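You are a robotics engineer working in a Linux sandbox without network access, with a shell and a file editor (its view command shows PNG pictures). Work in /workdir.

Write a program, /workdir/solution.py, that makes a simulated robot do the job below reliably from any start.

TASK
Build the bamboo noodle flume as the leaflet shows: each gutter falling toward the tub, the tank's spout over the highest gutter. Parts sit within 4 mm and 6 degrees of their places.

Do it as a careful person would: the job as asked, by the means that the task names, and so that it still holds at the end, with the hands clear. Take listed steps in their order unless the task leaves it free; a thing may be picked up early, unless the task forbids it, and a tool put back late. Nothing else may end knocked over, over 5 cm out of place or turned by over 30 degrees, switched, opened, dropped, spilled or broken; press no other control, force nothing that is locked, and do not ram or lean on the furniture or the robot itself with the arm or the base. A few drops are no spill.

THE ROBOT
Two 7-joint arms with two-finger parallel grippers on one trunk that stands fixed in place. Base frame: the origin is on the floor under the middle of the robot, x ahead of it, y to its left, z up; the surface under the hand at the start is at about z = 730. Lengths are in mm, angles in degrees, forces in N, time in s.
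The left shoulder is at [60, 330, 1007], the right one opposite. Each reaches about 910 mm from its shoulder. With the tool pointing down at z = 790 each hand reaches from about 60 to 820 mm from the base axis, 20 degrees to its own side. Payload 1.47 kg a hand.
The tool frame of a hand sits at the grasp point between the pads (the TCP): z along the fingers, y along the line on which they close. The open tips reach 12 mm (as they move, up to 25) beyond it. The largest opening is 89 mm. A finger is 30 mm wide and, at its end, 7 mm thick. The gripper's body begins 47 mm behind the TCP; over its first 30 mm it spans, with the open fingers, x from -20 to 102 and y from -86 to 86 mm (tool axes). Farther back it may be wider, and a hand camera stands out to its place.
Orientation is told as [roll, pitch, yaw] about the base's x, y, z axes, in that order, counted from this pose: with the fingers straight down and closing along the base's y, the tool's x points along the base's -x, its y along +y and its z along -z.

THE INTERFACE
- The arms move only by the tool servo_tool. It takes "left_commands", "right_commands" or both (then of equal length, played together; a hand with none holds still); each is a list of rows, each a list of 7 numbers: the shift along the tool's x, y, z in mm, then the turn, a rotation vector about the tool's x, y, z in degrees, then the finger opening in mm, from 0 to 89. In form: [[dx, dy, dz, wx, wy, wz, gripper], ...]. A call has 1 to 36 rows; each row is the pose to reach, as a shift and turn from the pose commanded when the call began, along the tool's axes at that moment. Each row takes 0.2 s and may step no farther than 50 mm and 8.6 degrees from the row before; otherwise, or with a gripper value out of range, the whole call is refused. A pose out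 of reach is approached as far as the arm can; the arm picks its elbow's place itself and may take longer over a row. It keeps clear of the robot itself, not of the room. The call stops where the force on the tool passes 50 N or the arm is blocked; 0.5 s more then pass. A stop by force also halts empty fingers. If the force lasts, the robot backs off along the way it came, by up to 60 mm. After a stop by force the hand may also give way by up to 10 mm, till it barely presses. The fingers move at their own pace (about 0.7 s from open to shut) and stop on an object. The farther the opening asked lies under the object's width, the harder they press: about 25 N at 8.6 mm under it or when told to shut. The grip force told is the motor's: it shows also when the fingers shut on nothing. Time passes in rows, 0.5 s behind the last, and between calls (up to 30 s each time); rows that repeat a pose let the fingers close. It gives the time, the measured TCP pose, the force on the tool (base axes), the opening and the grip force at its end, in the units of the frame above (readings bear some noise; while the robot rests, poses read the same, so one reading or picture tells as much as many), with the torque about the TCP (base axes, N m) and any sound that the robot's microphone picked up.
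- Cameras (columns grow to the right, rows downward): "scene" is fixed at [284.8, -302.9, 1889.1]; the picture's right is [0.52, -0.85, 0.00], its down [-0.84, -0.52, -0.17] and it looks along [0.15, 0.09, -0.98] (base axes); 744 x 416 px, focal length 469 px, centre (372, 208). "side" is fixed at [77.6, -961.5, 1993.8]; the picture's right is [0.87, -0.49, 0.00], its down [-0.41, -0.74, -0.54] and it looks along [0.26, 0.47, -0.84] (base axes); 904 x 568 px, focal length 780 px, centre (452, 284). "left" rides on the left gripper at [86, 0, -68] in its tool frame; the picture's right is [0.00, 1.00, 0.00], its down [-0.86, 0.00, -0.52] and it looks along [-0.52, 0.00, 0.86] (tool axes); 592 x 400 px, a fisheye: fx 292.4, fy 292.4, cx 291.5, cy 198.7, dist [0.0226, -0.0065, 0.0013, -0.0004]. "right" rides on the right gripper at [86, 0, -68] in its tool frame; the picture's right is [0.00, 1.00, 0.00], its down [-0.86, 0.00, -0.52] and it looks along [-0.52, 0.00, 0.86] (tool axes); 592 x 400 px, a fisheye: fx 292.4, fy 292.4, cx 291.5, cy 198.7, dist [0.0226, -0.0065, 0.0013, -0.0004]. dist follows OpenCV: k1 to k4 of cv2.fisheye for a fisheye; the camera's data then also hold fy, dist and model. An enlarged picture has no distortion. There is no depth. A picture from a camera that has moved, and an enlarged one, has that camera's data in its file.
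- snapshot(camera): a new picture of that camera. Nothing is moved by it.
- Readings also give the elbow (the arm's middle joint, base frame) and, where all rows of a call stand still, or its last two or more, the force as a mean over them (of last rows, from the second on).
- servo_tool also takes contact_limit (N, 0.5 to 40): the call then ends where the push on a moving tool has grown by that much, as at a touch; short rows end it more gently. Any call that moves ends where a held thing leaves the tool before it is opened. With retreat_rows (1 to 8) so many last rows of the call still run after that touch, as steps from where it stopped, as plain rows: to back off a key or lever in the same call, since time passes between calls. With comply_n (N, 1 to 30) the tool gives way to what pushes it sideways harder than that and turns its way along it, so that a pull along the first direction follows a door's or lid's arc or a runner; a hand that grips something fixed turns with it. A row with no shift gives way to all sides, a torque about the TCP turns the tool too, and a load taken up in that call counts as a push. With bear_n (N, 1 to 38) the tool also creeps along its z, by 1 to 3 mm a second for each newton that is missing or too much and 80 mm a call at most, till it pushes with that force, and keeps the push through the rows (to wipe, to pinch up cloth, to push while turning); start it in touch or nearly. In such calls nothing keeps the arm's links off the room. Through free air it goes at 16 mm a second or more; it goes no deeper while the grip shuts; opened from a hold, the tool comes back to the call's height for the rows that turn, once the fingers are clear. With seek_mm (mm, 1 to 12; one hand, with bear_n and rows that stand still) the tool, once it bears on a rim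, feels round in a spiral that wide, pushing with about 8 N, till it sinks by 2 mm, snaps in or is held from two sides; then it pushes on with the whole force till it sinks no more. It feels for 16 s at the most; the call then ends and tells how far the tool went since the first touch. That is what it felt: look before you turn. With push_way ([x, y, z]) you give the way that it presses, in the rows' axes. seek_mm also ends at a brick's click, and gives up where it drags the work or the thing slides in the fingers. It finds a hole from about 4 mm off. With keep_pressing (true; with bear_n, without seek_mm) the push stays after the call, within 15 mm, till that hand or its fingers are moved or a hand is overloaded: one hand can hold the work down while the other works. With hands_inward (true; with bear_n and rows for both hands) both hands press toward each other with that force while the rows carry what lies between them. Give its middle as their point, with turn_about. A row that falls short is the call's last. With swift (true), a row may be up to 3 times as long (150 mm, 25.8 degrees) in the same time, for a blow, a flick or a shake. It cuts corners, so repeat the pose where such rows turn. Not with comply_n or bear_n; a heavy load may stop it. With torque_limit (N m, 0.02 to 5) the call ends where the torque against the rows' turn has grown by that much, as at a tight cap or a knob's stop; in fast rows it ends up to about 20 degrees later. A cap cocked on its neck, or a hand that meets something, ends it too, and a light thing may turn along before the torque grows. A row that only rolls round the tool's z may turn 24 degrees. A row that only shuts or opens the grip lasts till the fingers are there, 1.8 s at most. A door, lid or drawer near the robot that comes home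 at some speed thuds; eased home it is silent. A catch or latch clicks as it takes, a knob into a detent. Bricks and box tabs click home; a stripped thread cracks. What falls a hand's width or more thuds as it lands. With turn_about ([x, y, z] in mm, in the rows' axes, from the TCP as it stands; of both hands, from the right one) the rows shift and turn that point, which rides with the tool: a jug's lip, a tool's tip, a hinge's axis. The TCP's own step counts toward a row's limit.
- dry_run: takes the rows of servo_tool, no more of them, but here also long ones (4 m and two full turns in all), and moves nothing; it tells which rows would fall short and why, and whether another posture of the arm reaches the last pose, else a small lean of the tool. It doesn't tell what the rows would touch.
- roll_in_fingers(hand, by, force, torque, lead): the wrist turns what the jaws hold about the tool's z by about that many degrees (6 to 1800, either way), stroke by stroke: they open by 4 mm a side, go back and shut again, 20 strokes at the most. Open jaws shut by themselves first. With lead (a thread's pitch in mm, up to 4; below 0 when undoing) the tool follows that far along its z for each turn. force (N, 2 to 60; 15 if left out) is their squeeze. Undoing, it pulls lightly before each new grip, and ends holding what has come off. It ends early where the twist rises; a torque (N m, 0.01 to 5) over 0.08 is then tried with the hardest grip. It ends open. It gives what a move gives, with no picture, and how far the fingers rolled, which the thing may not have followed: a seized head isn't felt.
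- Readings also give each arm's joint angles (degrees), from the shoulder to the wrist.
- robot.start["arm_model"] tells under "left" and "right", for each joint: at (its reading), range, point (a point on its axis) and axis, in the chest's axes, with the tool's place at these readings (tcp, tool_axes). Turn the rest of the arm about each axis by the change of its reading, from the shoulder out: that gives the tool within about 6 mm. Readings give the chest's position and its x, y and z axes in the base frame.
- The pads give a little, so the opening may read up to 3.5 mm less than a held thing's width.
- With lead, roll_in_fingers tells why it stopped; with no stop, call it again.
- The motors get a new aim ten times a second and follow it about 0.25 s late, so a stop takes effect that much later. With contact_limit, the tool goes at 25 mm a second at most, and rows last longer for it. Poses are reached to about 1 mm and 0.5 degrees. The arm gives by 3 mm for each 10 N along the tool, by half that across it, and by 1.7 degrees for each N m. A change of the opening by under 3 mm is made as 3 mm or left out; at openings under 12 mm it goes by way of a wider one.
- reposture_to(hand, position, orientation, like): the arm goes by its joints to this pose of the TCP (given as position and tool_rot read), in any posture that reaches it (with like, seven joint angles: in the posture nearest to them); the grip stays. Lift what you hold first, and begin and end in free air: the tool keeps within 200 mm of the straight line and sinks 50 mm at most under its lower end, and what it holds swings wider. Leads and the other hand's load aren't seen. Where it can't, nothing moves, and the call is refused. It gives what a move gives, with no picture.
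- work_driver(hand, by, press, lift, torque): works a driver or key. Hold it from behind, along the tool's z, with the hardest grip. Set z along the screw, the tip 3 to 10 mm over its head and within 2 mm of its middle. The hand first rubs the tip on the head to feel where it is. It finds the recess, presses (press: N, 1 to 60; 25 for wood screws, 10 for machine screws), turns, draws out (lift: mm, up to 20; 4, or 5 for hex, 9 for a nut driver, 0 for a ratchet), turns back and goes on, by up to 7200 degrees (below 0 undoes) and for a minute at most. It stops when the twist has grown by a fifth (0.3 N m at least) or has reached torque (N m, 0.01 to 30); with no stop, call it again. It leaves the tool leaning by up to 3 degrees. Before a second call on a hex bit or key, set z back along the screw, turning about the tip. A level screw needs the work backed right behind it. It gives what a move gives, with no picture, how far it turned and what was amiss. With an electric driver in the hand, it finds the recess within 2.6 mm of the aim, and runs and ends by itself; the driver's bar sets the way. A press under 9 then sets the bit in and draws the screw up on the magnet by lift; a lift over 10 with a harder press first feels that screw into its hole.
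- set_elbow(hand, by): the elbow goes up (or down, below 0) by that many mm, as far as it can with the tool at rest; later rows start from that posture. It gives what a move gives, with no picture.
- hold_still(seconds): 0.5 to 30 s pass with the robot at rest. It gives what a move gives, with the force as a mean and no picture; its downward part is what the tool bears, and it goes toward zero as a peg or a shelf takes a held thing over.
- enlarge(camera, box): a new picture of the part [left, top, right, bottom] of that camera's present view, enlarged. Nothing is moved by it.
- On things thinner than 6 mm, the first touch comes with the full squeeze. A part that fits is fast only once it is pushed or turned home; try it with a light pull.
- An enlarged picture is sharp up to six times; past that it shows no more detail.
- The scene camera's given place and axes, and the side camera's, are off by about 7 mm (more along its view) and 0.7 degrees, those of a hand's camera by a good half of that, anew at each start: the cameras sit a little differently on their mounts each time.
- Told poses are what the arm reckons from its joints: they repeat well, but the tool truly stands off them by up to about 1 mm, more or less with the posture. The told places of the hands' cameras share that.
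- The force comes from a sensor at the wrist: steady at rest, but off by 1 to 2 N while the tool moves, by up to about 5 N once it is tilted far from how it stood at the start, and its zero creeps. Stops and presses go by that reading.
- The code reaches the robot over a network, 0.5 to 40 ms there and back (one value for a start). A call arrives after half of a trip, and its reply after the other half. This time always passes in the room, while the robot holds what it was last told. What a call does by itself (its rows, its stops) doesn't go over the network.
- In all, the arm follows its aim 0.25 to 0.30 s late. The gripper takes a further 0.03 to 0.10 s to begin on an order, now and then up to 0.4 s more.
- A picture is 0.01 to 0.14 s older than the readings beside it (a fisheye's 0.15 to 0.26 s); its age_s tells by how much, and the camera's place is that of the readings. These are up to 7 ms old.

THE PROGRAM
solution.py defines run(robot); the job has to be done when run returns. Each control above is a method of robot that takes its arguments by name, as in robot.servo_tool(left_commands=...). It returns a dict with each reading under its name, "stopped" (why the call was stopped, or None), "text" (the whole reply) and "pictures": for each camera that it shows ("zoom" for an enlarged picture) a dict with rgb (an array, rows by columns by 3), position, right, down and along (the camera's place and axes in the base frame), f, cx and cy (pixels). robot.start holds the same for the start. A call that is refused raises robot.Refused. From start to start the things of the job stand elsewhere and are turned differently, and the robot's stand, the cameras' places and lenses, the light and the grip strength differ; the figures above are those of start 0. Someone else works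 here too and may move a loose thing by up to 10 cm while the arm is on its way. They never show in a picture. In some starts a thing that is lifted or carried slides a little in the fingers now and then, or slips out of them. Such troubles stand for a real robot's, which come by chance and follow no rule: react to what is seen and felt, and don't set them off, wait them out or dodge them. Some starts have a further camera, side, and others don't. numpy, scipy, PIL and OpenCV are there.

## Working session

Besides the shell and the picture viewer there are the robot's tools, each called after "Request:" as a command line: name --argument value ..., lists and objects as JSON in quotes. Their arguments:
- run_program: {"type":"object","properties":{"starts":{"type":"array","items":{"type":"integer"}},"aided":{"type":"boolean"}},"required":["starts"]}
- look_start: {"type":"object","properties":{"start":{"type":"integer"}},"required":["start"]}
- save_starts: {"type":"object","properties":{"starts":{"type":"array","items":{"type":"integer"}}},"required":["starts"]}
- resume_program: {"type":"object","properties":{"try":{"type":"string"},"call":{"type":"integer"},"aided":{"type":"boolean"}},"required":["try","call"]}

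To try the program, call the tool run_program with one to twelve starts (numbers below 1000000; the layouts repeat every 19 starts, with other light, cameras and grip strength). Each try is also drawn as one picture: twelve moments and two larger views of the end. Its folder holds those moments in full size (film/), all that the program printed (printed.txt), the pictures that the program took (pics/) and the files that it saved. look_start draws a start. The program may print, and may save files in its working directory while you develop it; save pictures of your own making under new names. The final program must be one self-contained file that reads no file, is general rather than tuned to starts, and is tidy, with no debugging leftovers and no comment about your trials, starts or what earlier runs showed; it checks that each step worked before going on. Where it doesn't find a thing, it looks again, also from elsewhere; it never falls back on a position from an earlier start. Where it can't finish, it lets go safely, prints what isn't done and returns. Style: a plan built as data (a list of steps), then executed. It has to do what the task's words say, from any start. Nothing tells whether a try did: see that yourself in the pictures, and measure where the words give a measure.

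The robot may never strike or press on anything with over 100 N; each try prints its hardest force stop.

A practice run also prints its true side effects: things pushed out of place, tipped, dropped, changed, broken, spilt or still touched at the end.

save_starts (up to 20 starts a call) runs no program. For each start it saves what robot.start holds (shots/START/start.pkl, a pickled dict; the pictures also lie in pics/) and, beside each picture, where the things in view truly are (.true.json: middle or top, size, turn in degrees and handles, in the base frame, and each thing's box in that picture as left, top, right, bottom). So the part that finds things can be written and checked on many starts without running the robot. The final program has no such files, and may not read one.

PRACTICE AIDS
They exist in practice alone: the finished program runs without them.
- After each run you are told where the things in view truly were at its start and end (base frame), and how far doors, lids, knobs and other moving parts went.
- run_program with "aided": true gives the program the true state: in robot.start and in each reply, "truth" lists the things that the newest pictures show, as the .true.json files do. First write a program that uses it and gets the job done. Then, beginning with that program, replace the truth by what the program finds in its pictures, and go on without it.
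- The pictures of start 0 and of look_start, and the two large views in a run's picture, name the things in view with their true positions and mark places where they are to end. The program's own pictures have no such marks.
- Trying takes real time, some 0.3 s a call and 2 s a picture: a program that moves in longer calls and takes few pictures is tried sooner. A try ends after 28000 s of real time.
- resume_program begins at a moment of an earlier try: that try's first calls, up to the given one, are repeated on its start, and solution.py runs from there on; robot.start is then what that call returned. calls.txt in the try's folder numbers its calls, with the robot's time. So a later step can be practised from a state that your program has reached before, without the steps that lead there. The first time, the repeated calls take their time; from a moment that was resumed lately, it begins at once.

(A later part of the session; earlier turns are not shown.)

```bash
cd /workdir && ls && ls w src && wc -l src/*.py && cat src/1_shapes.py
```

```text
pics
runs
shots
solution.py
src
start0
w
src:
1_shapes.py
2_vision.py
3_world.py
4_hand.py
5_job.py

w:
b2.py
b_gut.py
b_post.py
b_rest.py
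base.py
build.py
bundle.py
cal0.py
cal1.py
col.py
dev.py
devtail.py
drop.py
ed.py
exp1.py
lg.sh
m1.png
m2.png
m3.png
meas.py
meas2.py
mo.py
mont.py
names.py
odd.py
prof.py
src_v1
src_v2
t1.py
t10.py
t11.py
t2.py
t3.py
t4.py
t5.py
t6.py
t7.py
t8.py
t9.py
util.py
v.py
  433 src/1_shapes.py
  330 src/2_vision.py
  136 src/3_world.py
  421 src/4_hand.py
  470 src/5_job.py
 1790 total
"""Builds the bamboo noodle flume that the leaflet shows.

The hand cameras survey the table and are calibrated on the holes of the board. The parts are
then put in place one by one in the leaflet's order (see STEPS). Each part is looked at right
before it is taken, again in the fingers over its place, and once more after it has been let go.
Lengths are in mm, angles in degrees, and places in the robot's base frame unless said otherwise.
"""
import copy
import itertools
from collections import Counter, namedtuple
from functools import cached_property, lru_cache

import cv2
import numpy as np
from scipy.ndimage import gaussian_filter1d
from scipy.spatial.transform import Rotation

TABLE = 730.0
WORK_LO, WORK_HI = np.array([170.0, -1000.0]), np.array([1060.0, 620.0])
EX, EY, EZ = np.eye(3)


# ---------------------------------------------------------------------------------------------
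# Geometry
# ---------------------------------------------------------------------------------------------

def turn(vector):
    return Rotation.from_rotvec(np.asarray(vector, float), degrees=True).as_matrix()


def spin(angle):
    return turn(angle * EZ)


def unit(v):
    v = np.asarray(v, float)
    return v / (np.linalg.norm(v, axis=-1, keepdims=True) + 1e-12)


def wrap(angle):
    return (angle + 180.0) % 360.0 - 180.0


def bearing(v):
    return float(np.degrees(np.arctan2(v[1], v[0])))


def angle_between(a, b):
    return float(np.degrees(np.arccos(np.clip(unit(a) @ unit(b), -1, 1))))


def spaced(a, b, step):
    """Points from a to b, no farther apart than step."""
    a, b = np.asarray(a, float), np.asarray(b, float)
    return np.linspace(a, b, int(np.ceil(np.linalg.norm(b - a) / step)) + 1)


def lattice(lo, hi, step):
    axes = [spaced(a, b, step) for a, b in zip(lo, hi)]
    return np.stack(np.meshgrid(*axes, indexing="ij"), -1).reshape(-1, len(axes))


def box_skin(lo, hi, step):
    points = lattice(lo, hi, step)
    return points[(np.isclose(points, lo) | np.isclose(points, hi)).any(1)]


def rays(count, start=0.0, sweep=360.0):
    a = np.radians(start + sweep * (np.arange(count) + 0.5) / count)
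    return np.stack([np.cos(a), np.sin(a), 0 * a], -1)


def ring(radius, z, count=12):
    return radius * rays(count) + z * EZ


class Pose:
    def __init__(self, p=(0, 0, 0), R=np.eye(3)):
        self.p, self.R = np.array(p, float), np.array(R, float)

    def __mul__(self, other):
        return Pose(self.out(other.p), self.R @ other.R)

    def inverse(self):
        return Pose(-self.p @ self.R, self.R.T)

    def out(self, points):
        return np.asarray(points) @ self.R.T + self.p

    def into(self, points):
        return (np.asarray(points) - self.p) @ self.R

    def shifted(self, by):
        return Pose(self.p + by, self.R)

    def at_height(self, z):
        return Pose([*self.p[:2], z], self.R)

    def turned(self, R, about):
        return Pose(about + R @ (self.p - about), R @ self.R)


# ---------------------------------------------------------------------------------------------
# The things of the job
# ---------------------------------------------------------------------------------------------

class Shape:
    """A kind of thing in its own frame: the origin is under its middle, z is up.

    cloud: points of its surface; edges: rows of point, tangent and the normals of the two faces
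    that meet there; cones: round walls, whose outline depends on the viewer; marks: groups of
    points that have (weight above 0) or lack (below 0) some colours, to find the thing by when it
    stands upright; period: the turn that repeats its looks, 0 if it is round.
    """

    def __init__(self, name, colours, period=0):
        self.name, self.colours, self.period = name, tuple(colours.split()), period
        self.cloud, self.edges = np.zeros((0, 3)), np.zeros((0, 4, 3))
        self.cones, self.marks = [], []

    @property
    def height(self):
        return self.cloud[:, 2].max()

    @property
    def radius(self):
        return np.hypot(*self.cloud[:, :2].T).max()

    def add_surface(self, points):
        self.cloud = np.vstack([self.cloud, points])

    def add_edge(self, *columns):
        self.edges = np.vstack([self.edges, np.stack(np.broadcast_arrays(*columns), 1)])

    def add_line(self, a, b, face, other_face, step=4):
        self.add_edge(spaced(a, b, step)[1:-1], unit(np.subtract(b, a)), face, other_face)

    def add_hole(self, x, y, z, radius):
        out = rays(int(12 + radius))
        self.add_edge(radius * out + [x, y, z], np.cross(EZ, out), EZ, EZ)

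    def add_lathe(self, profile, rims=(), walls=(), frame=Pose()):
        """A body of revolution; the (radius, z) profile runs from the bottom up its outside."""
        profile = np.array(profile, float)
        slopes = unit(np.diff(profile, axis=0))
        for a, b in zip(profile, profile[1:]):
            for r, z in spaced(a, b, 1.4):
                self.add_surface(frame.out(ring(r, z, int(4.5 * r) + 1)))
        for i in rims:
            r, z = profile[i]
            out = rays(int(14 + 1.4 * r))
            faces = [dz * out - dr * EZ for dr, dz in slopes[i - 1:i + 1]]
            self.add_edge(frame.out(r * out + z * EZ),
                          *[v @ frame.R.T for v in (np.cross(EZ, out), *faces)])
        self.cones += [(frame, *profile[i], *profile[i + 1], 0 * EX) for i in walls]

    def add_block(self, length, width, height):
        x, y = length / 2, width / 2
        self.add_surface(lattice([-x, -y, height], [x, y, height], 1.4))
        corners = np.array([[-x, -y, height], [x, -y, height], [x, y, height], [-x, y, height]])
        for a, b in zip(corners, np.roll(corners, -1, 0)):
            self.add_line(a, b, EZ, EZ, step=8)

    def add_mark(self, colours, weight, *points):
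        self.marks.append((tuple(colours.split()), weight, np.vstack(points)))

    def at_rest(self, R):
        """Its pose in an attitude, with its middle over the origin and its lowest point at z = 0."""
        return Pose([*-R[:2, 2] * self.height / 2, -(self.cloud @ R[2]).min()], R)

    def marks_when_turned(self, R):
        """Marks for any attitude: its colours within its outline from above, and none around."""
        points = self.cloud @ R.T
        corner = points[:, :2].min(0) - 15
        top = np.full((70, 70), -999, np.float32)
        np.maximum.at(top, tuple(np.rint((points[:, :2] - corner) / 3).astype(int).T), points[:, 2])
        narrow, wide, wider = (op(top, np.ones((k, k), np.uint8))
                               for op, k in ((cv2.erode, 3), (cv2.dilate, 3), (cv2.dilate, 5)))
        marks = []
        for weight, where, z in ((1, narrow > -999, top), (-1, (wide == -999) & (wider > -999), wider)):
            spots = np.c_[corner + 3 * np.argwhere(where), z[where]]
            marks.append((self.colours, weight, np.random.default_rng(0).permutation(spots)[:32] @ R))
        return marks

    def outline(self, eye):
        """The edge points that face an eye, and their tangents."""
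        sight = unit(eye - self.edges[:, 0])
        facing = np.einsum("nfk,nk->nf", self.edges[:, 2:], sight).max(1) > 0.12
        points, tangents = [self.edges[facing, 0]], [self.edges[facing, 1]]
        for frame, r0, z0, r1, z1, open_side in self.cones:
            seen_from = frame.into(eye)
            cosine = (r0 + (r1 - r0) / (z1 - z0) * (seen_from[2] - z0)) / np.hypot(*seen_from[:2])
            if abs(cosine) < 0.85:
                for side in (-1, 1):
                    out = spin(bearing(seen_from) + side * np.degrees(np.arccos(cosine)))[:, 0]
                    if out @ open_side <= 0:
                        a, b = frame.out([r0 * out + z0 * EZ, r1 * out + z1 * EZ])
                        points.append(spaced(a, b, 3)[1:-1])
                        tangents.append(np.broadcast_to(unit(b - a), points[-1].shape))
        return np.vstack(points), np.vstack(tangents)


BOARD_TOP, HOLE_FLOOR, RECESS_FLOOR, PEG = 20.0, 7.0, 13.0, 11.0
FLUME_Y, CUP_Y = 23.1, -43.9
POST_XS = (159.0, 79.0, 19.0, -61.0, -121.0, -201.0, -275.2)       # from the tub to the tank
TUB_X, CUP_XS = 240.0, (49.0, -91.0)
GUTTER_FRAME = Pose([0, 0, 38.1], turn(4.0 * EY))                  # the trough's axis; x falls


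def make_post(name, length):
    shape, cap, node = Shape(name, "green pale"), length - PEG, 0.62 * (length - 3)
    shape.add_lathe([(0, 0), (12, 0), (14, 3), (14, node - 2.5), (14, node + 2.5), (14, cap), (6, cap),
                     (6, length - 3), (4, length), (0, length)], rims=(2, 3, 4, 5, 8), walls=(2, 4, 6))
    shape.add_mark("pale", 0.7, ring(7, cap + 3, 8))
    shape.add_mark("pale", -0.7, ring(22, cap + 3))
    shape.add_mark("pale green", 0.5, spaced([0, 0, 22], [0, 0, cap - 8], 8))
    shape.add_mark("pale green", -0.5, [0, 0, length + 16], [0, 0, length + 24])
    return shape


def make_gutter():
    shape, frame, half = Shape("gutter", "green pale olive", 180), GUTTER_FRAME, 80.0
    arc = rays(44, 180, 180)[:, [2, 0, 1]]
    for x in spaced(-half, half, 1.4):
        shape.add_surface(frame.out(np.vstack([22 * arc, 18 * arc]) + x * EX))
    for x in (-40, 40):
        shape.add_lathe([(0, 0), (12, 0), (12, 15)], frame=Pose(x * EX))
        shape.add_edge(ring(12, 0, 20) + x * EX, np.cross(EZ, rays(20)), -EZ, -EZ)
    shape.cones.append((frame * Pose(R=turn(90 * EY)), 21.7, -half, 21.7, half, -EX))
    along, arc = frame.R[:, 0], arc[1::3]
    for side, (radius, facing) in itertools.product((-1, 1), ((21.7, 1), (18, -1))):
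        shape.add_line(*frame.out([[x, radius * side, 0] for x in (-half, half)]), EZ, EZ)
        shape.add_edge(frame.out(radius * arc + side * half * EX), np.cross(EX, arc) @ frame.R.T,
                       side * along, facing * arc @ frame.R.T)
        shape.add_line(*frame.out([[facing * half, y * side, 0] for y in (18, 22)]), EZ, EZ, 0.8)
    shape.add_mark("pale", 1, lattice([-72, -10, 36], [72, 10, 36], 20))
    shape.add_mark("pale", -0.6, lattice([-66, -32, 36], [66, 32, 36], 64))
    shape.add_mark("pale", -0.4, [-90, 0, 36], [90, 0, 36])
    return shape


def make_tank():
    shape = Shape("tank", "green pale olive", 360)
    shape.add_lathe([(0, 0), (27, 0), (27, 80), (22.4, 80), (22.4, 20), (0, 20)],
                    rims=(1, 2, 3), walls=(1,))
    shape.add_lathe([(0, 0), (5, 0), (5, 29.8), (0, 29.8)], rims=(2,), walls=(1,),
                    frame=Pose([27, 0, 30.3], turn(100 * EY)))
    shape.add_mark("olive dark", 0.7, ring(14, 80))
    shape.add_mark("olive dark", -0.7, ring(34, 80))
    shape.add_mark("pale green", 0.3, ring(25, 80), ring(25, 64))
    shape.add_mark("pale green", 0.3, spaced([36, 0, 29], [54, 0, 26], 6))
    shape.add_mark("pale green", -0.3, [[46, y, 27] for y in (-14, 14)])
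    return shape


def make_lid():
    shape = Shape("lid", "wood")
    shape.add_lathe([(0, 0), (19.5, 0), (21, 7), (28, 7), (28, 11.5), (26, 13), (8.7, 13), (8.7, 25),
                     (6.5, 27), (0, 27)], rims=(3, 4, 7))
    shape.add_mark("wood", 1, ring(20, 14), ring(8, 14, 4))
    shape.add_mark("wood", -1, ring(37, 14))
    return shape


def make_vessel(name, colours, foot, rim, height, wall, floor, rims=(1, 2)):
    shape, inside = Shape(name, colours), colours.split()[0]
    shape.add_lathe([(0, 0), (foot, 0), (rim, height), (rim - wall, height), (foot - wall, floor),
                     (0, floor)], rims, walls=(1,))
    shape.add_mark(inside, 1, ring(rim - 11, height, 16), ring(rim / 3, height, 6))
    shape.add_mark(inside, -1, ring(rim + 8, height, 16))
    return shape


def make_cup():
    shape = make_vessel("cup", "dark red", 22.5, 28, 55, 3, 4, rims=(1, 2, 3))
    shape.add_mark("red", 0.6, ring(26, 55), ring(25, 40))
    return shape


def make_board():
    shape = Shape("board", "wood", 360)
    shape.add_block(610, 160, BOARD_TOP)
    for x, y, radius in ([(x, FLUME_Y, 14.1) for x in POST_XS] + [(TUB_X, FLUME_Y, 47.4)]
                         + [(x, CUP_Y, 24.3) for x in CUP_XS]):
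        shape.add_hole(x, y, BOARD_TOP, radius)
    shape.add_mark("wood", 0.6, lattice([-295, -70, 20], [295, 70, 20], 150))
    shape.add_mark("wood", -0.6, lattice([-280, -90, 20], [280, 90, 20], 190),
                   [[x, y, 20] for x in (-315, 315) for y in (-50, 50)])
    shape.add_mark("wood", -0.4, [[x, FLUME_Y, 20] for x in POST_XS])
    shape.add_mark("wood", 0.4, [[x, -FLUME_Y + 10, 20] for x in POST_XS])
    return shape


def make_rack():
    shape = Shape("rack", "dark", 180)
    shape.add_block(390, 46, 20)
    inside = lattice([-188, -16, 20], [188, 16, 20], 33)
    shape.add_mark("dark", 0.6, inside)
    shape.add_mark("table", -0.4, inside)
    shape.add_mark("table", 0.4, lattice([-180, -36, 20], [180, 36, 20], 72))
    shape.add_mark("dark", 0.2, [[x, y, 20] for x in (-188, 188) for y in (-14, 14)])
    shape.add_mark("dark", -0.3, [[x, y, 20] for x in (-205, 205) for y in (-14, 14)])
    return shape


def make_carton():
    shape = Shape("carton", "blue", 180)
    shape.add_block(200, 116, 40)
    shape.add_mark("blue", 1, lattice([-92, -50, 40], [92, 50, 40], 50))
    shape.add_mark("blue", -1, box_skin([-110, -68], [110, 68], 50) @ np.eye(2, 3) + 40 * EZ)
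    return shape


def make_leaflet():
    """A card that leans back along x; it is found by the pictures in its lowest row."""
    shape, face = Shape("leaflet", "table", 360), Pose(R=turn(29.5 * EY))
    shape.add_surface(face.out(lattice([0, -212, 0], [0, 212, 305], 1.4)))
    shape.add_surface(lattice([150, -212, 250], [200, 212, 250], 1.4))

    def printed(y0, z0, y1, z1):
        return face.out(spaced([0, y0, z0], [0, y1, z1], 12))

    pictures = printed(-190, 36, -80, 36), printed(-190, 56, -80, 56), printed(-40, 25, 50, 40)
    paper = (printed(-190, 18, -80, 18), printed(-190, 72, -80, 72), printed(-208, 30, -208, 60),
             printed(-65, 50, -40, 70), printed(0, 10, 60, 15))
    shape.add_mark("wood dark red olive green straw", 0.5, *pictures)
    shape.add_mark("table", -0.5, *pictures)
    shape.add_mark("table", 0.5, *paper)
    return shape


SHAPES = {shape.name: shape for shape in (
    make_board(), make_rack(), make_leaflet(), make_carton(),
    make_vessel("tub", "birch", 43.5, 55, 36.3, 4.5, 5),
    make_vessel("basket", "straw", 35, 49, 41.8, 3, 3),
    make_cup(), make_lid(), make_tank(), make_gutter(),
    make_post("tank post", 160), make_post("long post", 128),
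    make_post("medium post", 96), make_post("short post", 64))}


class Thing:
    def __init__(self, kind, pose):
        self.kind, self.shape, self.pose = kind, SHAPES[kind], pose
        self.drawn = None
        self.seat = None                            # its pose on the board, once it is in place

    @property
    def middle(self):
        return self.pose.out(self.shape.height / 2 * EZ)

    @property
    def tilt(self):
        return angle_between(self.pose.R[:, 2], EZ)

    @property
    def marks(self):
        return self.shape.marks if self.tilt < 15 else self.shape.marks_when_turned(self.pose.R)

    @property
    def hull(self):
        """Enough points of its surface to bound it."""
        return self.pose.out(self.shape.cloud[::7])

    def cells(self):
        """The cells of the relief that the thing covers, and its height in each."""
        if self.drawn is None or self.drawn[0] is not self.pose:
            points = self.pose.out(self.shape.cloud)
            points = points[np.argsort(-points[:, 2])]
            cells, first = np.unique(Relief.cell(points), return_index=True)
            self.drawn = self.pose, cells, points[first, 2].astype(np.float32)
        return self.drawn[1:]


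class Relief:
    """The height of the highest thing over each spot of the table."""

    STEP, LO, SIZE = 2.0, np.array([-100.0, -1200.0]), (700, 1050)

    def __init__(self, things):
        self.top = np.full(self.SIZE[0] * self.SIZE[1], TABLE, np.float32)
        for thing in things:
            cells, heights = thing.cells()
            self.top[cells] = np.maximum(self.top[cells], heights)
        self.widened = {0: self.top}

    @classmethod
    def cell(cls, points):
        i = np.clip((points[..., :2] - cls.LO) / cls.STEP, 0, np.subtract(cls.SIZE, 1)).astype(int)
        return i[..., 0] * cls.SIZE[1] + i[..., 1]

    def under(self, points, margin=0):
        """The highest height within the margin around each point."""
        if margin not in self.widened:
            size = 2 * int(margin / self.STEP) + 1
            disc = cv2.getStructuringElement(cv2.MORPH_ELLIPSE, (size, size))
            self.widened[margin] = cv2.dilate(self.top.reshape(self.SIZE), disc).ravel()
        return self.widened[margin][self.cell(points)]

    def hides(self, points, eye):
        lengths = np.arange(2.0, 330.0, 3.0)[:, None, None]
        on_the_way = points + lengths * unit(eye - points)
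        near = lengths[..., 0] < np.linalg.norm(eye - points, axis=1)
        return (near & (self.under(on_the_way) > on_the_way[..., 2] + 1)).any(0)


# ---------------------------------------------------------------------------------------------
# The gripper, in the tool's frame
# ---------------------------------------------------------------------------------------------

def tip_length(gap):
    return float(np.interp(gap, [0, 28, 45, 60, 89], [24.5, 24, 22.3, 20, 12]))


@lru_cache(maxsize=None)
def finger_parts(gap):
    """Points on the pads, the fingers' backs and the links that carry them."""
    tip, y = tip_length(gap), gap / 2
    elbow = np.array([np.interp(gap, [5, 28, 60, 89], v)
                      for v in ([0, 0, 0, 0], [55, 65, 77, 86], [-41, -47, -57, -70])])
    knuckle = np.array([0, y + 15, tip - 44])
    one_side = (box_skin([-15, y, tip - 38], [15, y + 7, tip], 7.5),
                box_skin([-9, y + 7, tip - 48], [9, y + 15, tip - 8], 9),
                np.vstack([spaced(a + x * EX, b + x * EX, 7) for x in (-1, 0, 1) for a, b, x in (
                    (knuckle, elbow, 8 * x), (elbow, np.array([0, 45, -95]), 8 * x),
                    (knuckle - 12 * EY, np.array([0, 20, -65]), 14 * x))]))
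    return [part * [1, side, 1] for side in (-1, 1) for part in one_side]


GRIPPER_BODY = np.vstack([
    box_skin([-22, -53, -78], [30, 53, -48], 11), box_skin([-38, -53, -160], [38, 53, -78], 14),
    box_skin([72, -15, -102], [110, 15, -62], 10), box_skin([37, -15, -130], [85, 15, -102], 14),
    box_skin([-57, -25, -124], [-30, 25, -78], 14),
    *[ring(46, z, 16) for z in range(-290, -150, 20)]])
```

```bash
cd /workdir && cat src/2_vision.py
```

```text
# ---------------------------------------------------------------------------------------------
# Seeing
# ---------------------------------------------------------------------------------------------

# Colours as logarithms relative to the table top: (brightness, red - green, green - blue),
# then the spread of each.
COLOURS = {
    "table": ((-0.15, 0.00, -0.01), (0.40, 0.03, 0.055)),
    "wood": ((-0.55, 0.35, 0.29), (0.30, 0.06, 0.06)),
    "pale": ((-0.30, 0.03, 0.26), (0.25, 0.035, 0.07)),
    "green": ((-1.00, -0.20, 0.62), (0.35, 0.09, 0.20)),
    "olive": ((-1.55, 0.06, 0.33), (0.40, 0.05, 0.10)),
    "dark": ((-2.00, 0.10, 0.02), (0.60, 0.13, 0.12)),
    "red": ((-1.30, 0.80, 0.10), (0.50, 0.22, 0.10)),
    "straw": ((-0.85, 0.25, 0.52), (0.30, 0.05, 0.08)),
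    "birch": ((-0.25, 0.13, 0.20), (0.25, 0.035, 0.05)),
    "blue": ((-0.70, -0.30, -0.45), (0.50, 0.18, 0.20)),
}


class View:
    """A picture of a hand camera, whole or enlarged. The mount, which all views of that camera
    share, corrects the place that the picture tells."""

    def __init__(self, picture, tool, gap, mount):
        self.picture, self.tool, self.mount = picture, tool, mount
        self.told = Pose(picture["position"],
                         np.transpose([picture[k] for k in ("right", "down", "along")]))
        self.rgb = cv2.GaussianBlur(np.asarray(picture["rgb"], np.float32), (0, 0), 0.8)
        light = cv2.GaussianBlur(self.rgb.mean(2), (0, 0), 6)[..., None] + 40
        self.slopes = [cv2.Sobel(self.rgb, -1, *d, ksize=3) / (8 * light) for d in ((1, 0), (0, 1))]
        rows, columns = np.indices(self.rgb.shape[:2])
        right, down = (columns - picture["cx"]) / picture["f"], (rows - picture["cy"]) / picture["f"]
        self.free = np.pad(np.ones(np.subtract(rows.shape, 12), bool), 6)
        if "dist" in picture:                       # the gripper's body fills the lowest rows
            self.free &= (down < 0.555) & (np.hypot(right, down) < 1.09)
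        else:
            self.free &= down < 0.64
        self.free = self.without(*[tool.out(p) for p in finger_parts(round(gap))]).free

    @property
    def camera(self):
        return self.told * Pose(self.mount[:3], turn(self.mount[3:]))

    def project(self, points):
        q, pic = self.camera.into(points), self.picture
        centre = [pic["cx"] - 0.5, pic["cy"] - 0.5]
        if "dist" not in pic:
            return q[..., :2] / q[..., 2:].clip(5) * pic["f"] + centre
        r = np.hypot(q[..., 0], q[..., 1]) + 1e-9
        a = np.arctan2(r, q[..., 2])
        stretch = a * np.polyval([*pic["dist"][::-1], 1.0], a * a) / r
        return q[..., :2] * stretch[..., None] * [pic["f"], pic["fy"]] + centre

    def without(self, *bodies):
        """The same view with what these clouds of points cover left out."""
        covered = np.zeros(self.free.shape, np.uint8)
        for points in bodies:
            hull = cv2.convexHull(np.rint(self.project(points)).astype(np.int32))
            cv2.fillConvexPoly(covered, hull, 1)
        view, rim = copy.copy(self), 2 * int(2 + self.picture["f"] / 200) + 1
        view.free = self.free & (cv2.dilate(covered, np.ones((rim, rim), np.uint8)) == 0)
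        return view

    def pixels(self, points):
        """The flat pixel index of each point, and whether the picture shows that pixel."""
        height, width = self.free.shape
        u, v = np.moveaxis(np.rint(self.project(points)).astype(int), -1, 0)
        index = v.clip(0, height - 1) * width + u.clip(0, width - 1)
        return index, self.free.ravel()[index]

    @cached_property
    def colours(self):
        """For each pixel, the likelihood of each of the COLOURS."""
        logs = np.log(self.rgb + 10).reshape(-1, 3)
        tints = logs @ np.array([[1 / 3, 1, 0], [1 / 3, -1, 1], [1 / 3, 0, -1]], np.float32)
        index, shown = self.pixels(lattice([250, -900, TABLE], [950, 500, TABLE], 10))
        top = tints[np.unique(index[shown])]
        if len(top) < 100:
            top = tints[self.free.ravel()]
        top = top[top[:, 0] > np.percentile(top[:, 0], 90) - 0.5]
        white = np.array([np.median(top[:, 0]), 0.02, 0.10])
        for width in (0.16, 0.08, 0.05):
            near = np.linalg.norm(top[:, 1:] - white[1:], axis=1) < width
            white = np.median(top[near], 0) if near.sum() > 20 else white
        tints -= white.astype(np.float32)
        odds = np.stack([np.exp(-0.5 * (((tints - mean) / spread) ** 2).sum(1)) / np.prod(spread)
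                         for mean, spread in np.float32(list(COLOURS.values()))], -1)
        return odds / (odds.sum(1, keepdims=True) + 1.0)


class Field:
    """The colours that several views see on level planes over a patch of the table."""

    STEP, LAYER, PAD = 4.0, 8.0, 82

    def __init__(self, views, lo, hi):
        self.views, self.lo, self.hi = views, lo, hi
        axes = [np.arange(a, b, self.STEP) for a, b in zip(lo, hi)]
        self.spots = np.stack(np.meshgrid(*axes, indexing="ij"), -1)
        self.layers, self.planes = {}, {}

    def layer(self, level):
        if level not in self.layers:
            points = np.insert(self.spots, 2, TABLE + level * self.LAYER, -1)
            total = np.zeros((*points.shape[:2], len(COLOURS)), np.float32)
            weights = np.full(points.shape[:2], 1e-9, np.float32)
            for view in self.views:
                distance = np.linalg.norm(points - view.camera.p, axis=-1)
                near = distance < 700
                index, shown = view.pixels(points[near])
                weight = np.float32(shown * (300 / distance[near].clip(200)) ** 4)
                total[near] += view.colours[index] * weight[:, None]
                weights[near] += weight
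            self.layers[level] = total / weights[..., None]
        return self.layers[level]

    def plane(self, colours, z):
        key = colours, round(z / self.LAYER)
        if key not in self.planes:
            channels = [list(COLOURS).index(c) for c in colours]
            self.planes[key] = np.pad(self.layer(key[1])[..., channels].sum(-1), self.PAD)
        return self.planes[key]

    def score(self, marks, stance):
        """For each spot, how well a thing's marks match if it is there in that stance."""
        rows, columns = self.spots.shape[:2]
        total = np.zeros((rows, columns), np.float32)
        for colours, weight, points in marks:
            for x, y, z in stance.out(points).tolist():
                i, j = self.PAD + round(x / self.STEP), self.PAD + round(y / self.STEP)
                total += weight / len(points) * self.plane(colours, z)[i:i + rows, j:j + columns]
        return total

    def search(self, marks, stances, count):
        """The best few poses for a thing with these marks, as (score, pose), the best first."""
        best = np.full(self.spots.shape[:2], -np.inf, np.float32)
        which = np.zeros(best.shape, int)
        for k, stance in enumerate(stances):
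            score = self.score(marks, stance)
            which[score > best] = k
            best = np.maximum(best, score)
        found = []
        for _ in range(count):
            at = np.unravel_index(best.argmax(), best.shape)
            found.append((best[at], stances[which[at]].shifted([*self.spots[at], TABLE])))
            best[np.linalg.norm(self.spots - self.spots[at], axis=-1) < 24] = -np.inf
        return found

    def search_upright(self, shape, count):
        step = np.clip(np.degrees(8 / shape.radius), 2, 10)
        return self.search(shape.marks, [Pose(R=spin(a)) for a in np.arange(0, shape.period or 1, step)], count)

    def search_fallen(self, shape, levels, count):
        """The same for a part in any attitude, with its lowest point at one of the levels."""
        if shape.name == "gutter":
            attitudes = [turn(pitch * EY) @ turn(roll * EX)
                         for pitch in (-18, 0, 18) for roll in range(0, 360, 36)]
        else:
            attitudes = [turn(tilt * EY) @ spin(angle) for tilt in range(0, 181, 15)
                         for angle in range(30, shape.period or 31, 60)]
        found = []
        for R in attitudes:
            rest = shape.at_rest(R)
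            stances = [Pose(level * EZ, spin(a)) * rest for level in levels for a in range(0, 360, 9)]
            found += self.search(shape.marks_when_turned(R), stances, 2)
        return sorted(found, key=lambda result: -result[0])[:count]


class Trace:
    """How strong an edge a view shows at each offset across each point of a thing's outline."""

    def __init__(self, view, thing, relief, reach):
        eye, pose = view.camera.p, thing.pose
        points, tangents = thing.shape.outline(pose.into(eye))
        points, tangents = pose.out(points), tangents @ pose.R.T
        keep = view.pixels(points)[1] & (np.linalg.norm(points - eye, axis=1) < 560)
        keep &= np.linalg.norm(np.cross(unit(points - eye), tangents), axis=1) > 0.2
        keep[keep] = ~relief.hides(points[keep], eye)
        self.points, tangents = points[keep], tangents[keep]
        self.across = unit(np.cross(self.points - eye, tangents))
        self.offsets = np.linspace(-reach, reach, 49)
        self.response, self.sigma = np.zeros((0, 49)), np.zeros(0)
        if keep.any():
            at = view.project(self.points)
            normal = unit(view.project(self.points + tangents) - at)[:, ::-1] * [1, -1]
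            scale = ((view.project(self.points + self.across) - at) * normal).sum(1)
            where = np.float32(at[:, None] + (normal * scale[:, None])[:, None] * self.offsets[:, None])
            change = sum(cv2.remap(slope, where, None, cv2.INTER_CUBIC) * normal[:, k, None, None]
                         for k, slope in enumerate(view.slopes))
            grey = change.mean(-1, keepdims=True)
            self.response = np.linalg.norm(grey + 2.5 * (change - grey), axis=-1)
            self.sigma = np.hypot(0.15, 0.3 / scale)

    def rates(self, about):
        """How far each point moves across the outline for a shift (mm) and a turn (degrees)."""
        return np.hstack([self.across, np.radians(np.cross(self.points - about, self.across))])

    def edges(self, expected, width):
        """The offset of the edge near the expected one at each point, and the weight it merits."""
        r, step = self.response, self.offsets[1] - self.offsets[0]
        width = np.maximum(width, 3 * self.sigma)[:, None]
        peak = (r[:, 1:-1] >= r[:, :-2]) & (r[:, 1:-1] > r[:, 2:])
        miss = (self.offsets[1:-1] - np.reshape(expected, (-1, 1))) / width
        merit = peak * r[:, 1:-1] * np.exp(-0.5 * miss ** 2)
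        k, rows = merit.argmax(1) + 1, np.arange(len(r))
        before, at, after = r[rows, k - 1], r[rows, k], r[rows, k + 1]
        fraction = np.clip(0.5 * (before - after) / (before - 2 * at + after - 1e-9), -0.5, 0.5)
        return self.offsets[k] + step * fraction, np.clip(merit.max(1) / 0.04 - 0.3, 0, 1)


def best_motion(traces, rates):
    """Tries motions with each component in -1..1; returns that which lays most points on edges."""
    response = np.vstack([t.response for t in traces])
    response = response / (response + 0.05)
    offsets, rng = traces[0].offsets, np.random.default_rng(0)
    rows, leaders = np.arange(len(response)), np.zeros((1, rates.shape[1]))
    for spread, blur in ((1, 2.5), (0.35, 1.5), (0.12, 0.7), (0.04, 0.5)):
        smooth = gaussian_filter1d(response, blur, axis=1)
        smooth[:, [0, -1]] = 0
        trials = leaders[rng.integers(len(leaders), size=900)]
        trials = np.vstack([leaders, trials + rng.uniform(-spread, spread, trials.shape)])
        k = np.rint((trials @ rates.T - offsets[0]) / (offsets[1] - offsets[0])).astype(int)
        merit = smooth[rows, k.clip(0, len(offsets) - 1)].sum(1) - 1.5 * (trials ** 2).sum(1)
        leaders = trials[np.argsort(-merit)[:10]]
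    return leaders[0]


def robust_solve(rates, offsets, weights, sigma, start, stiffness):
    """Least squares that gives little weight to far-off offsets and is drawn lightly to zero."""
    x = start
    for _ in range(6):
        w = weights / sigma ** 2 / (1 + ((rates @ x - offsets) / (2 * sigma)) ** 2)
        x = np.linalg.solve(rates.T * w @ rates + np.diag(stiffness + 0 * x), rates.T @ (w * offsets))
    return x


def motions(shifts=(), turns=()):
    """The ways that a fit may move a thing: shifts (mm) and turns (degrees) at their largest."""
    return np.array([[*v, 0, 0, 0] for v in shifts] + [[0, 0, 0, *v] for v in turns], float)


def sliding(shape, reach=7.0):
    """The motions of a thing that stands on the table."""
    swing = min(10.0, np.degrees(reach / shape.radius))
    return motions([reach * EX, reach * EY], [swing * EZ] if shape.period else [])


def tumbling(shape, R, reach=7.0):
    """The motions of a thing in the attitude R that rests on who knows what."""
    arms = shape.cloud - shape.height / 2 * EZ
    turns = [R[:, k] * min(20.0, np.degrees(reach / np.linalg.norm(np.delete(arms, k, 1), axis=1).max()))
             for k in range(3 if shape.period else 2)]
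    return motions(reach * np.diag([1, 1, 1.5]), turns)


def fit(thing, views, relief, ways, reach=10.0, about=None):
    """Moves the thing so that its outline lies on the pictures' edges.

    Returns the share of the outline that then has an edge (0 if too little of it is in sight).
    """
    about = thing.middle if about is None else about
    for stage, width in enumerate((1.2, 0.7, 0.5)):
        traces = [Trace(view, thing, relief, 3.5 if stage else reach) for view in views]
        traces = [t for t in traces if len(t.points)]
        if sum(len(t.points) for t in traces) < 14:
            return 0.0
        parts = [t.rates(about) @ ways.T for t in traces]
        rates, sigma = np.vstack(parts), np.concatenate([t.sigma for t in traces])
        x = np.zeros(len(ways)) if stage else best_motion(traces, rates)
        offsets, weights = np.hstack([t.edges(part @ x, width) for t, part in zip(traces, parts)])
        x = robust_solve(rates, offsets, weights, sigma, x, 4.0)
        thing.pose = thing.pose.turned(turn(x @ ways[:, 3:]), about).shifted(x @ ways[:, :3])
    on_edge = weights * (np.abs(rates @ x - offsets) < 0.3 + 2.5 * sigma)
    return float(np.average(on_edge, weights=1 / sigma))


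def best_fit(kind, starts, views, relief, ways, reach=6.0, about=None):
    """Fits a thing from each of several poses; returns the best quality and the thing for it."""
    things = [Thing(kind, start) for start in starts]
    qualities = [fit(thing, views, relief, ways, reach, about) for thing in things]
    return max(qualities), things[np.argmax(qualities)]


def calibrate(board, views, mounts, relief):
    """Finds the cameras' mounts together with the board's pose from the board's outline."""
    ways = motions([EX, EY], [EZ])
    for stage, width in enumerate((1.5, 1.2, 0.7, 0.5)):
        blocks, found, sigmas = [], [], []
        for view in views:
            trace = Trace(view, board, relief, 16.0 if stage == 0 else 4.0)
            if len(trace.points) < 80:
                continue
            expected = 0.0
            if stage == 0:
                loose = trace.rates(trace.points.mean(0)) @ motions(9 * np.eye(3), [EZ]).T
                expected = loose @ best_motion([trace], loose)
            by_mount = -trace.rates(view.camera.p) @ np.kron(np.eye(2), view.camera.R)
            blocks.append(np.hstack([trace.rates(board.middle) @ ways.T]
                                    + [by_mount * (view.mount is m) for m in mounts]))
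            found.append(trace.edges(expected, width))
            sigmas.append(trace.sigma * (3 if stage == 0 else 1))
        if not blocks:
            return
        rates, (offsets, weights) = np.vstack(blocks), np.hstack(found)
        stiffness = np.array([0.01] * 3 + [1, 1, 1, 30, 30, 30] * len(mounts))
        x = np.linalg.solve(rates.T * weights @ rates + np.diag(stiffness), rates.T @ (weights * offsets))
        x = robust_solve(rates, offsets, weights, np.concatenate(sigmas), x, stiffness)
        board.pose = board.pose.turned(spin(x[2]), board.middle).shifted([x[0], x[1], 0])
        for mount, change in zip(mounts, x[3:].reshape(-1, 6)):
            mount += change


def presence(thing, view, relief):
    """The share of the thing's own colours that shows at its place; None if that is out of sight."""
    shares = []
    for colours, weight, points in thing.marks:
        if weight > 0 and "table" not in colours:
            points = thing.pose.out(points)
            index, shown = view.pixels(points)
            shown &= np.linalg.norm(points - view.camera.p, axis=1) < 480
            shown &= unit(view.camera.p - points)[:, 2] > 0.6
            shown &= ~relief.hides(points, view.camera.p)
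            if shown.mean() < 0.7:
                return None
            channels = [list(COLOURS).index(c) for c in colours]
            shares.append(view.colours[index[shown]][:, channels].sum(1).mean())
    return max(shares)
```

```bash
cd /workdir && cat src/3_world.py
```

```text
# ---------------------------------------------------------------------------------------------
# What is where
# ---------------------------------------------------------------------------------------------

POSTS = ("tank post", "long post", "medium post", "short post")
FITTINGS = ("board", "rack", "leaflet", "carton")
STOCK = Counter({**dict.fromkeys(SHAPES, 1), "cup": 2, "gutter": 3, **dict.fromkeys(POSTS[1:], 2)})


class World:
    def __init__(self):
        self.things = []
        self.footholds = []                         # spots where parts were seen to stand

    @property
    def board(self):
        return next((t for t in self.things if t.kind == "board"), None)

    def relief(self, *without):
        return Relief([t for t in self.things if t not in without])

    def loose(self, kind=None):
        return [t for t in self.things
                if t.seat is None and t.kind not in FITTINGS and kind in (None, t.kind)]

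    def missing(self):
        return STOCK - Counter(t.kind for t in self.things)

    def set_board(self, pose):
        self.board.pose = pose
        for thing in self.things:
            if thing.seat is not None:
                thing.pose = pose * thing.seat

    def is_over_board(self, thing):
        return Relief([self.board]).under(thing.hull).max() > TABLE

    def is_taken(self, thing):
        """Whether known things fill the room that this one would need."""
        cells, heights = thing.cells()
        tops = self.relief().top[cells]
        if thing.tilt > 15:
            return np.mean(np.abs(tops - heights) < 8) > 0.4
        return np.mean(tops > thing.pose.p[2] + BOARD_TOP - HOLE_FLOOR + 3) > 0.3

    def supports(self, kind, pose):
        """The heights that a thing of that kind may stand at, at the place of this pose."""
        fittings = Relief([t for t in self.things if t.kind in FITTINGS])
        if kind in FITTINGS or fittings.under(pose.p, 8) <= TABLE:
            return [TABLE]
        return [TABLE, TABLE + BOARD_TOP, TABLE + (HOLE_FLOOR if kind in POSTS else RECESS_FLOOR)]

    def examine(self, kind, pose, fallen, views, relief):
        """Fits a thing of that kind near a rough pose; returns the fit's quality and the thing.

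        Posts differ only in length, so an upright one may turn out to be of another kind.
        """
        shape = SHAPES[kind]
        if not len(shape.edges):
            return 0.6, Thing(kind, pose)
        views = sorted(views, key=lambda v: np.linalg.norm((v.camera.p - pose.p)[:2]))[:7]
        for kinds in ([kind], POSTS if kind in POSTS and not fallen else [kind]):
            if fallen:
                starts, ways = [pose], tumbling(shape, pose.R, 8)
            else:
                starts, ways = [pose.at_height(z) for z in self.supports(kind, pose)], sliding(shape)
            if kind == "gutter":
                starts += [start * Pose(R=spin(180)) for start in starts]
            quality, thing = max((best_fit(k, starts, views, relief, ways, 10) for k in kinds),
                                 key=lambda result: result[0])
            if quality < (0.2 if fallen else 0.3):
                break
            pose = thing.pose
        return quality, thing

    def guesses(self, kind, field, fallen_too):
        """Rough (score, pose, whether fallen) for the missing things of a kind, by their colours."""
        shape, spare = SHAPES[kind], 5 if kind in POSTS else 0 if kind in FITTINGS else 2
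        found = [(*result, False) for result in field.search_upright(shape, self.missing()[kind] + spare)]
        if fallen_too and kind not in FITTINGS:
            alike = [t.hull for t in self.things
                     if t.kind not in FITTINGS and set(t.shape.colours) & set(shape.colours)]
            rest = Field([view.without(*alike) for view in field.views], field.lo, field.hi)
            built = max([t.hull[:, 2].max() - TABLE for t in self.things if t.seat], default=0)
            levels = [0, BOARD_TOP, *np.arange(45, built, 30)]
            found += [(*result, True) for result in rest.search_fallen(shape, levels, 16)]
            if shape.colours == self.board.shape.colours:
                spots = self.board.pose.out(lattice([-290, -65, 0], [290, 65, 0], 16))
                found += [(0.6, Pose(p), False) for p in spots if (field.lo < p[:2]).all() and (p[:2] < field.hi).all()]
        return [guess for guess in found if guess[0] > 0.4]

    def discover(self, views, lo=WORK_LO, hi=WORK_HI, kinds=tuple(SHAPES), fallen_too=False):
        """Adds those missing things that the views show in a patch of the table."""
        field = Field(views, np.maximum(lo, WORK_LO), np.minimum(hi, WORK_HI))
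        for group in [(k,) for k in kinds if k not in POSTS] + [[k for k in kinds if k in POSTS]]:
            relief, candidates = self.relief(), []
            for kind in filter(self.missing().get, group):
                for score, pose, fallen in self.guesses(kind, field, fallen_too):
                    quality, thing = self.examine(kind, pose, fallen, views, relief)
                    if fallen_too and score * quality > 0.25: note("  guess", score, quality, fallen, thing)  # DEV
                    if score * quality > (0.2 if kind in FITTINGS else 0.38):
                        candidates.append((quality + 0.3 * score - 0.1 * fallen, thing))
            for merit, thing in sorted(candidates, key=lambda candidate: -candidate[0]):
                if self.missing()[thing.kind] and (thing.kind in FITTINGS or not self.is_taken(thing)):
                    self.things.append(thing)
                    note("found", thing, merit)  # DEV
                    if thing.kind not in FITTINGS and not fallen_too:
                        self.footholds.append(thing.pose.p[:2])

    def forget_absent(self, view):
        """Drops the loose parts that a view doesn't show at their places; returns them."""
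        absent = []
        for thing in self.loose():
            if np.linalg.norm(thing.middle - view.camera.p) < 480:
                share = presence(thing, view, self.relief(thing))
                if share is not None and share < 0.4:
                    note("absent", thing, share)  # DEV
                    absent.append(thing)
        self.things = [t for t in self.things if t not in absent]
        return absent

    def resting_places(self, thing, R=np.eye(3)):
        """Free poses for a thing in an attitude, between the spots where parts have stood."""
        hull, relief = cv2.convexHull(np.float32(self.footholds)), self.relief(thing)
        spots = [p for p in lattice(WORK_LO, WORK_HI, 20) if cv2.pointPolygonTest(hull, tuple(p), True) > 5]
        angles = range(0, 360, 45 if R[2, 2] < 0.9 else 90 if thing.shape.period else 360)
        rest, used = thing.shape.at_rest(R), []
        for spot in sorted(spots, key=lambda p: np.linalg.norm(p - [450, 0])):
            if all(np.linalg.norm(spot - other) > 55 for other in used):
                for angle in angles:
                    pose = Pose([*spot, TABLE], spin(angle)) * rest
                    if relief.under(pose.out(thing.shape.cloud[::11]), 20).max() <= TABLE:
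                        used.append(spot)
                        yield pose
```

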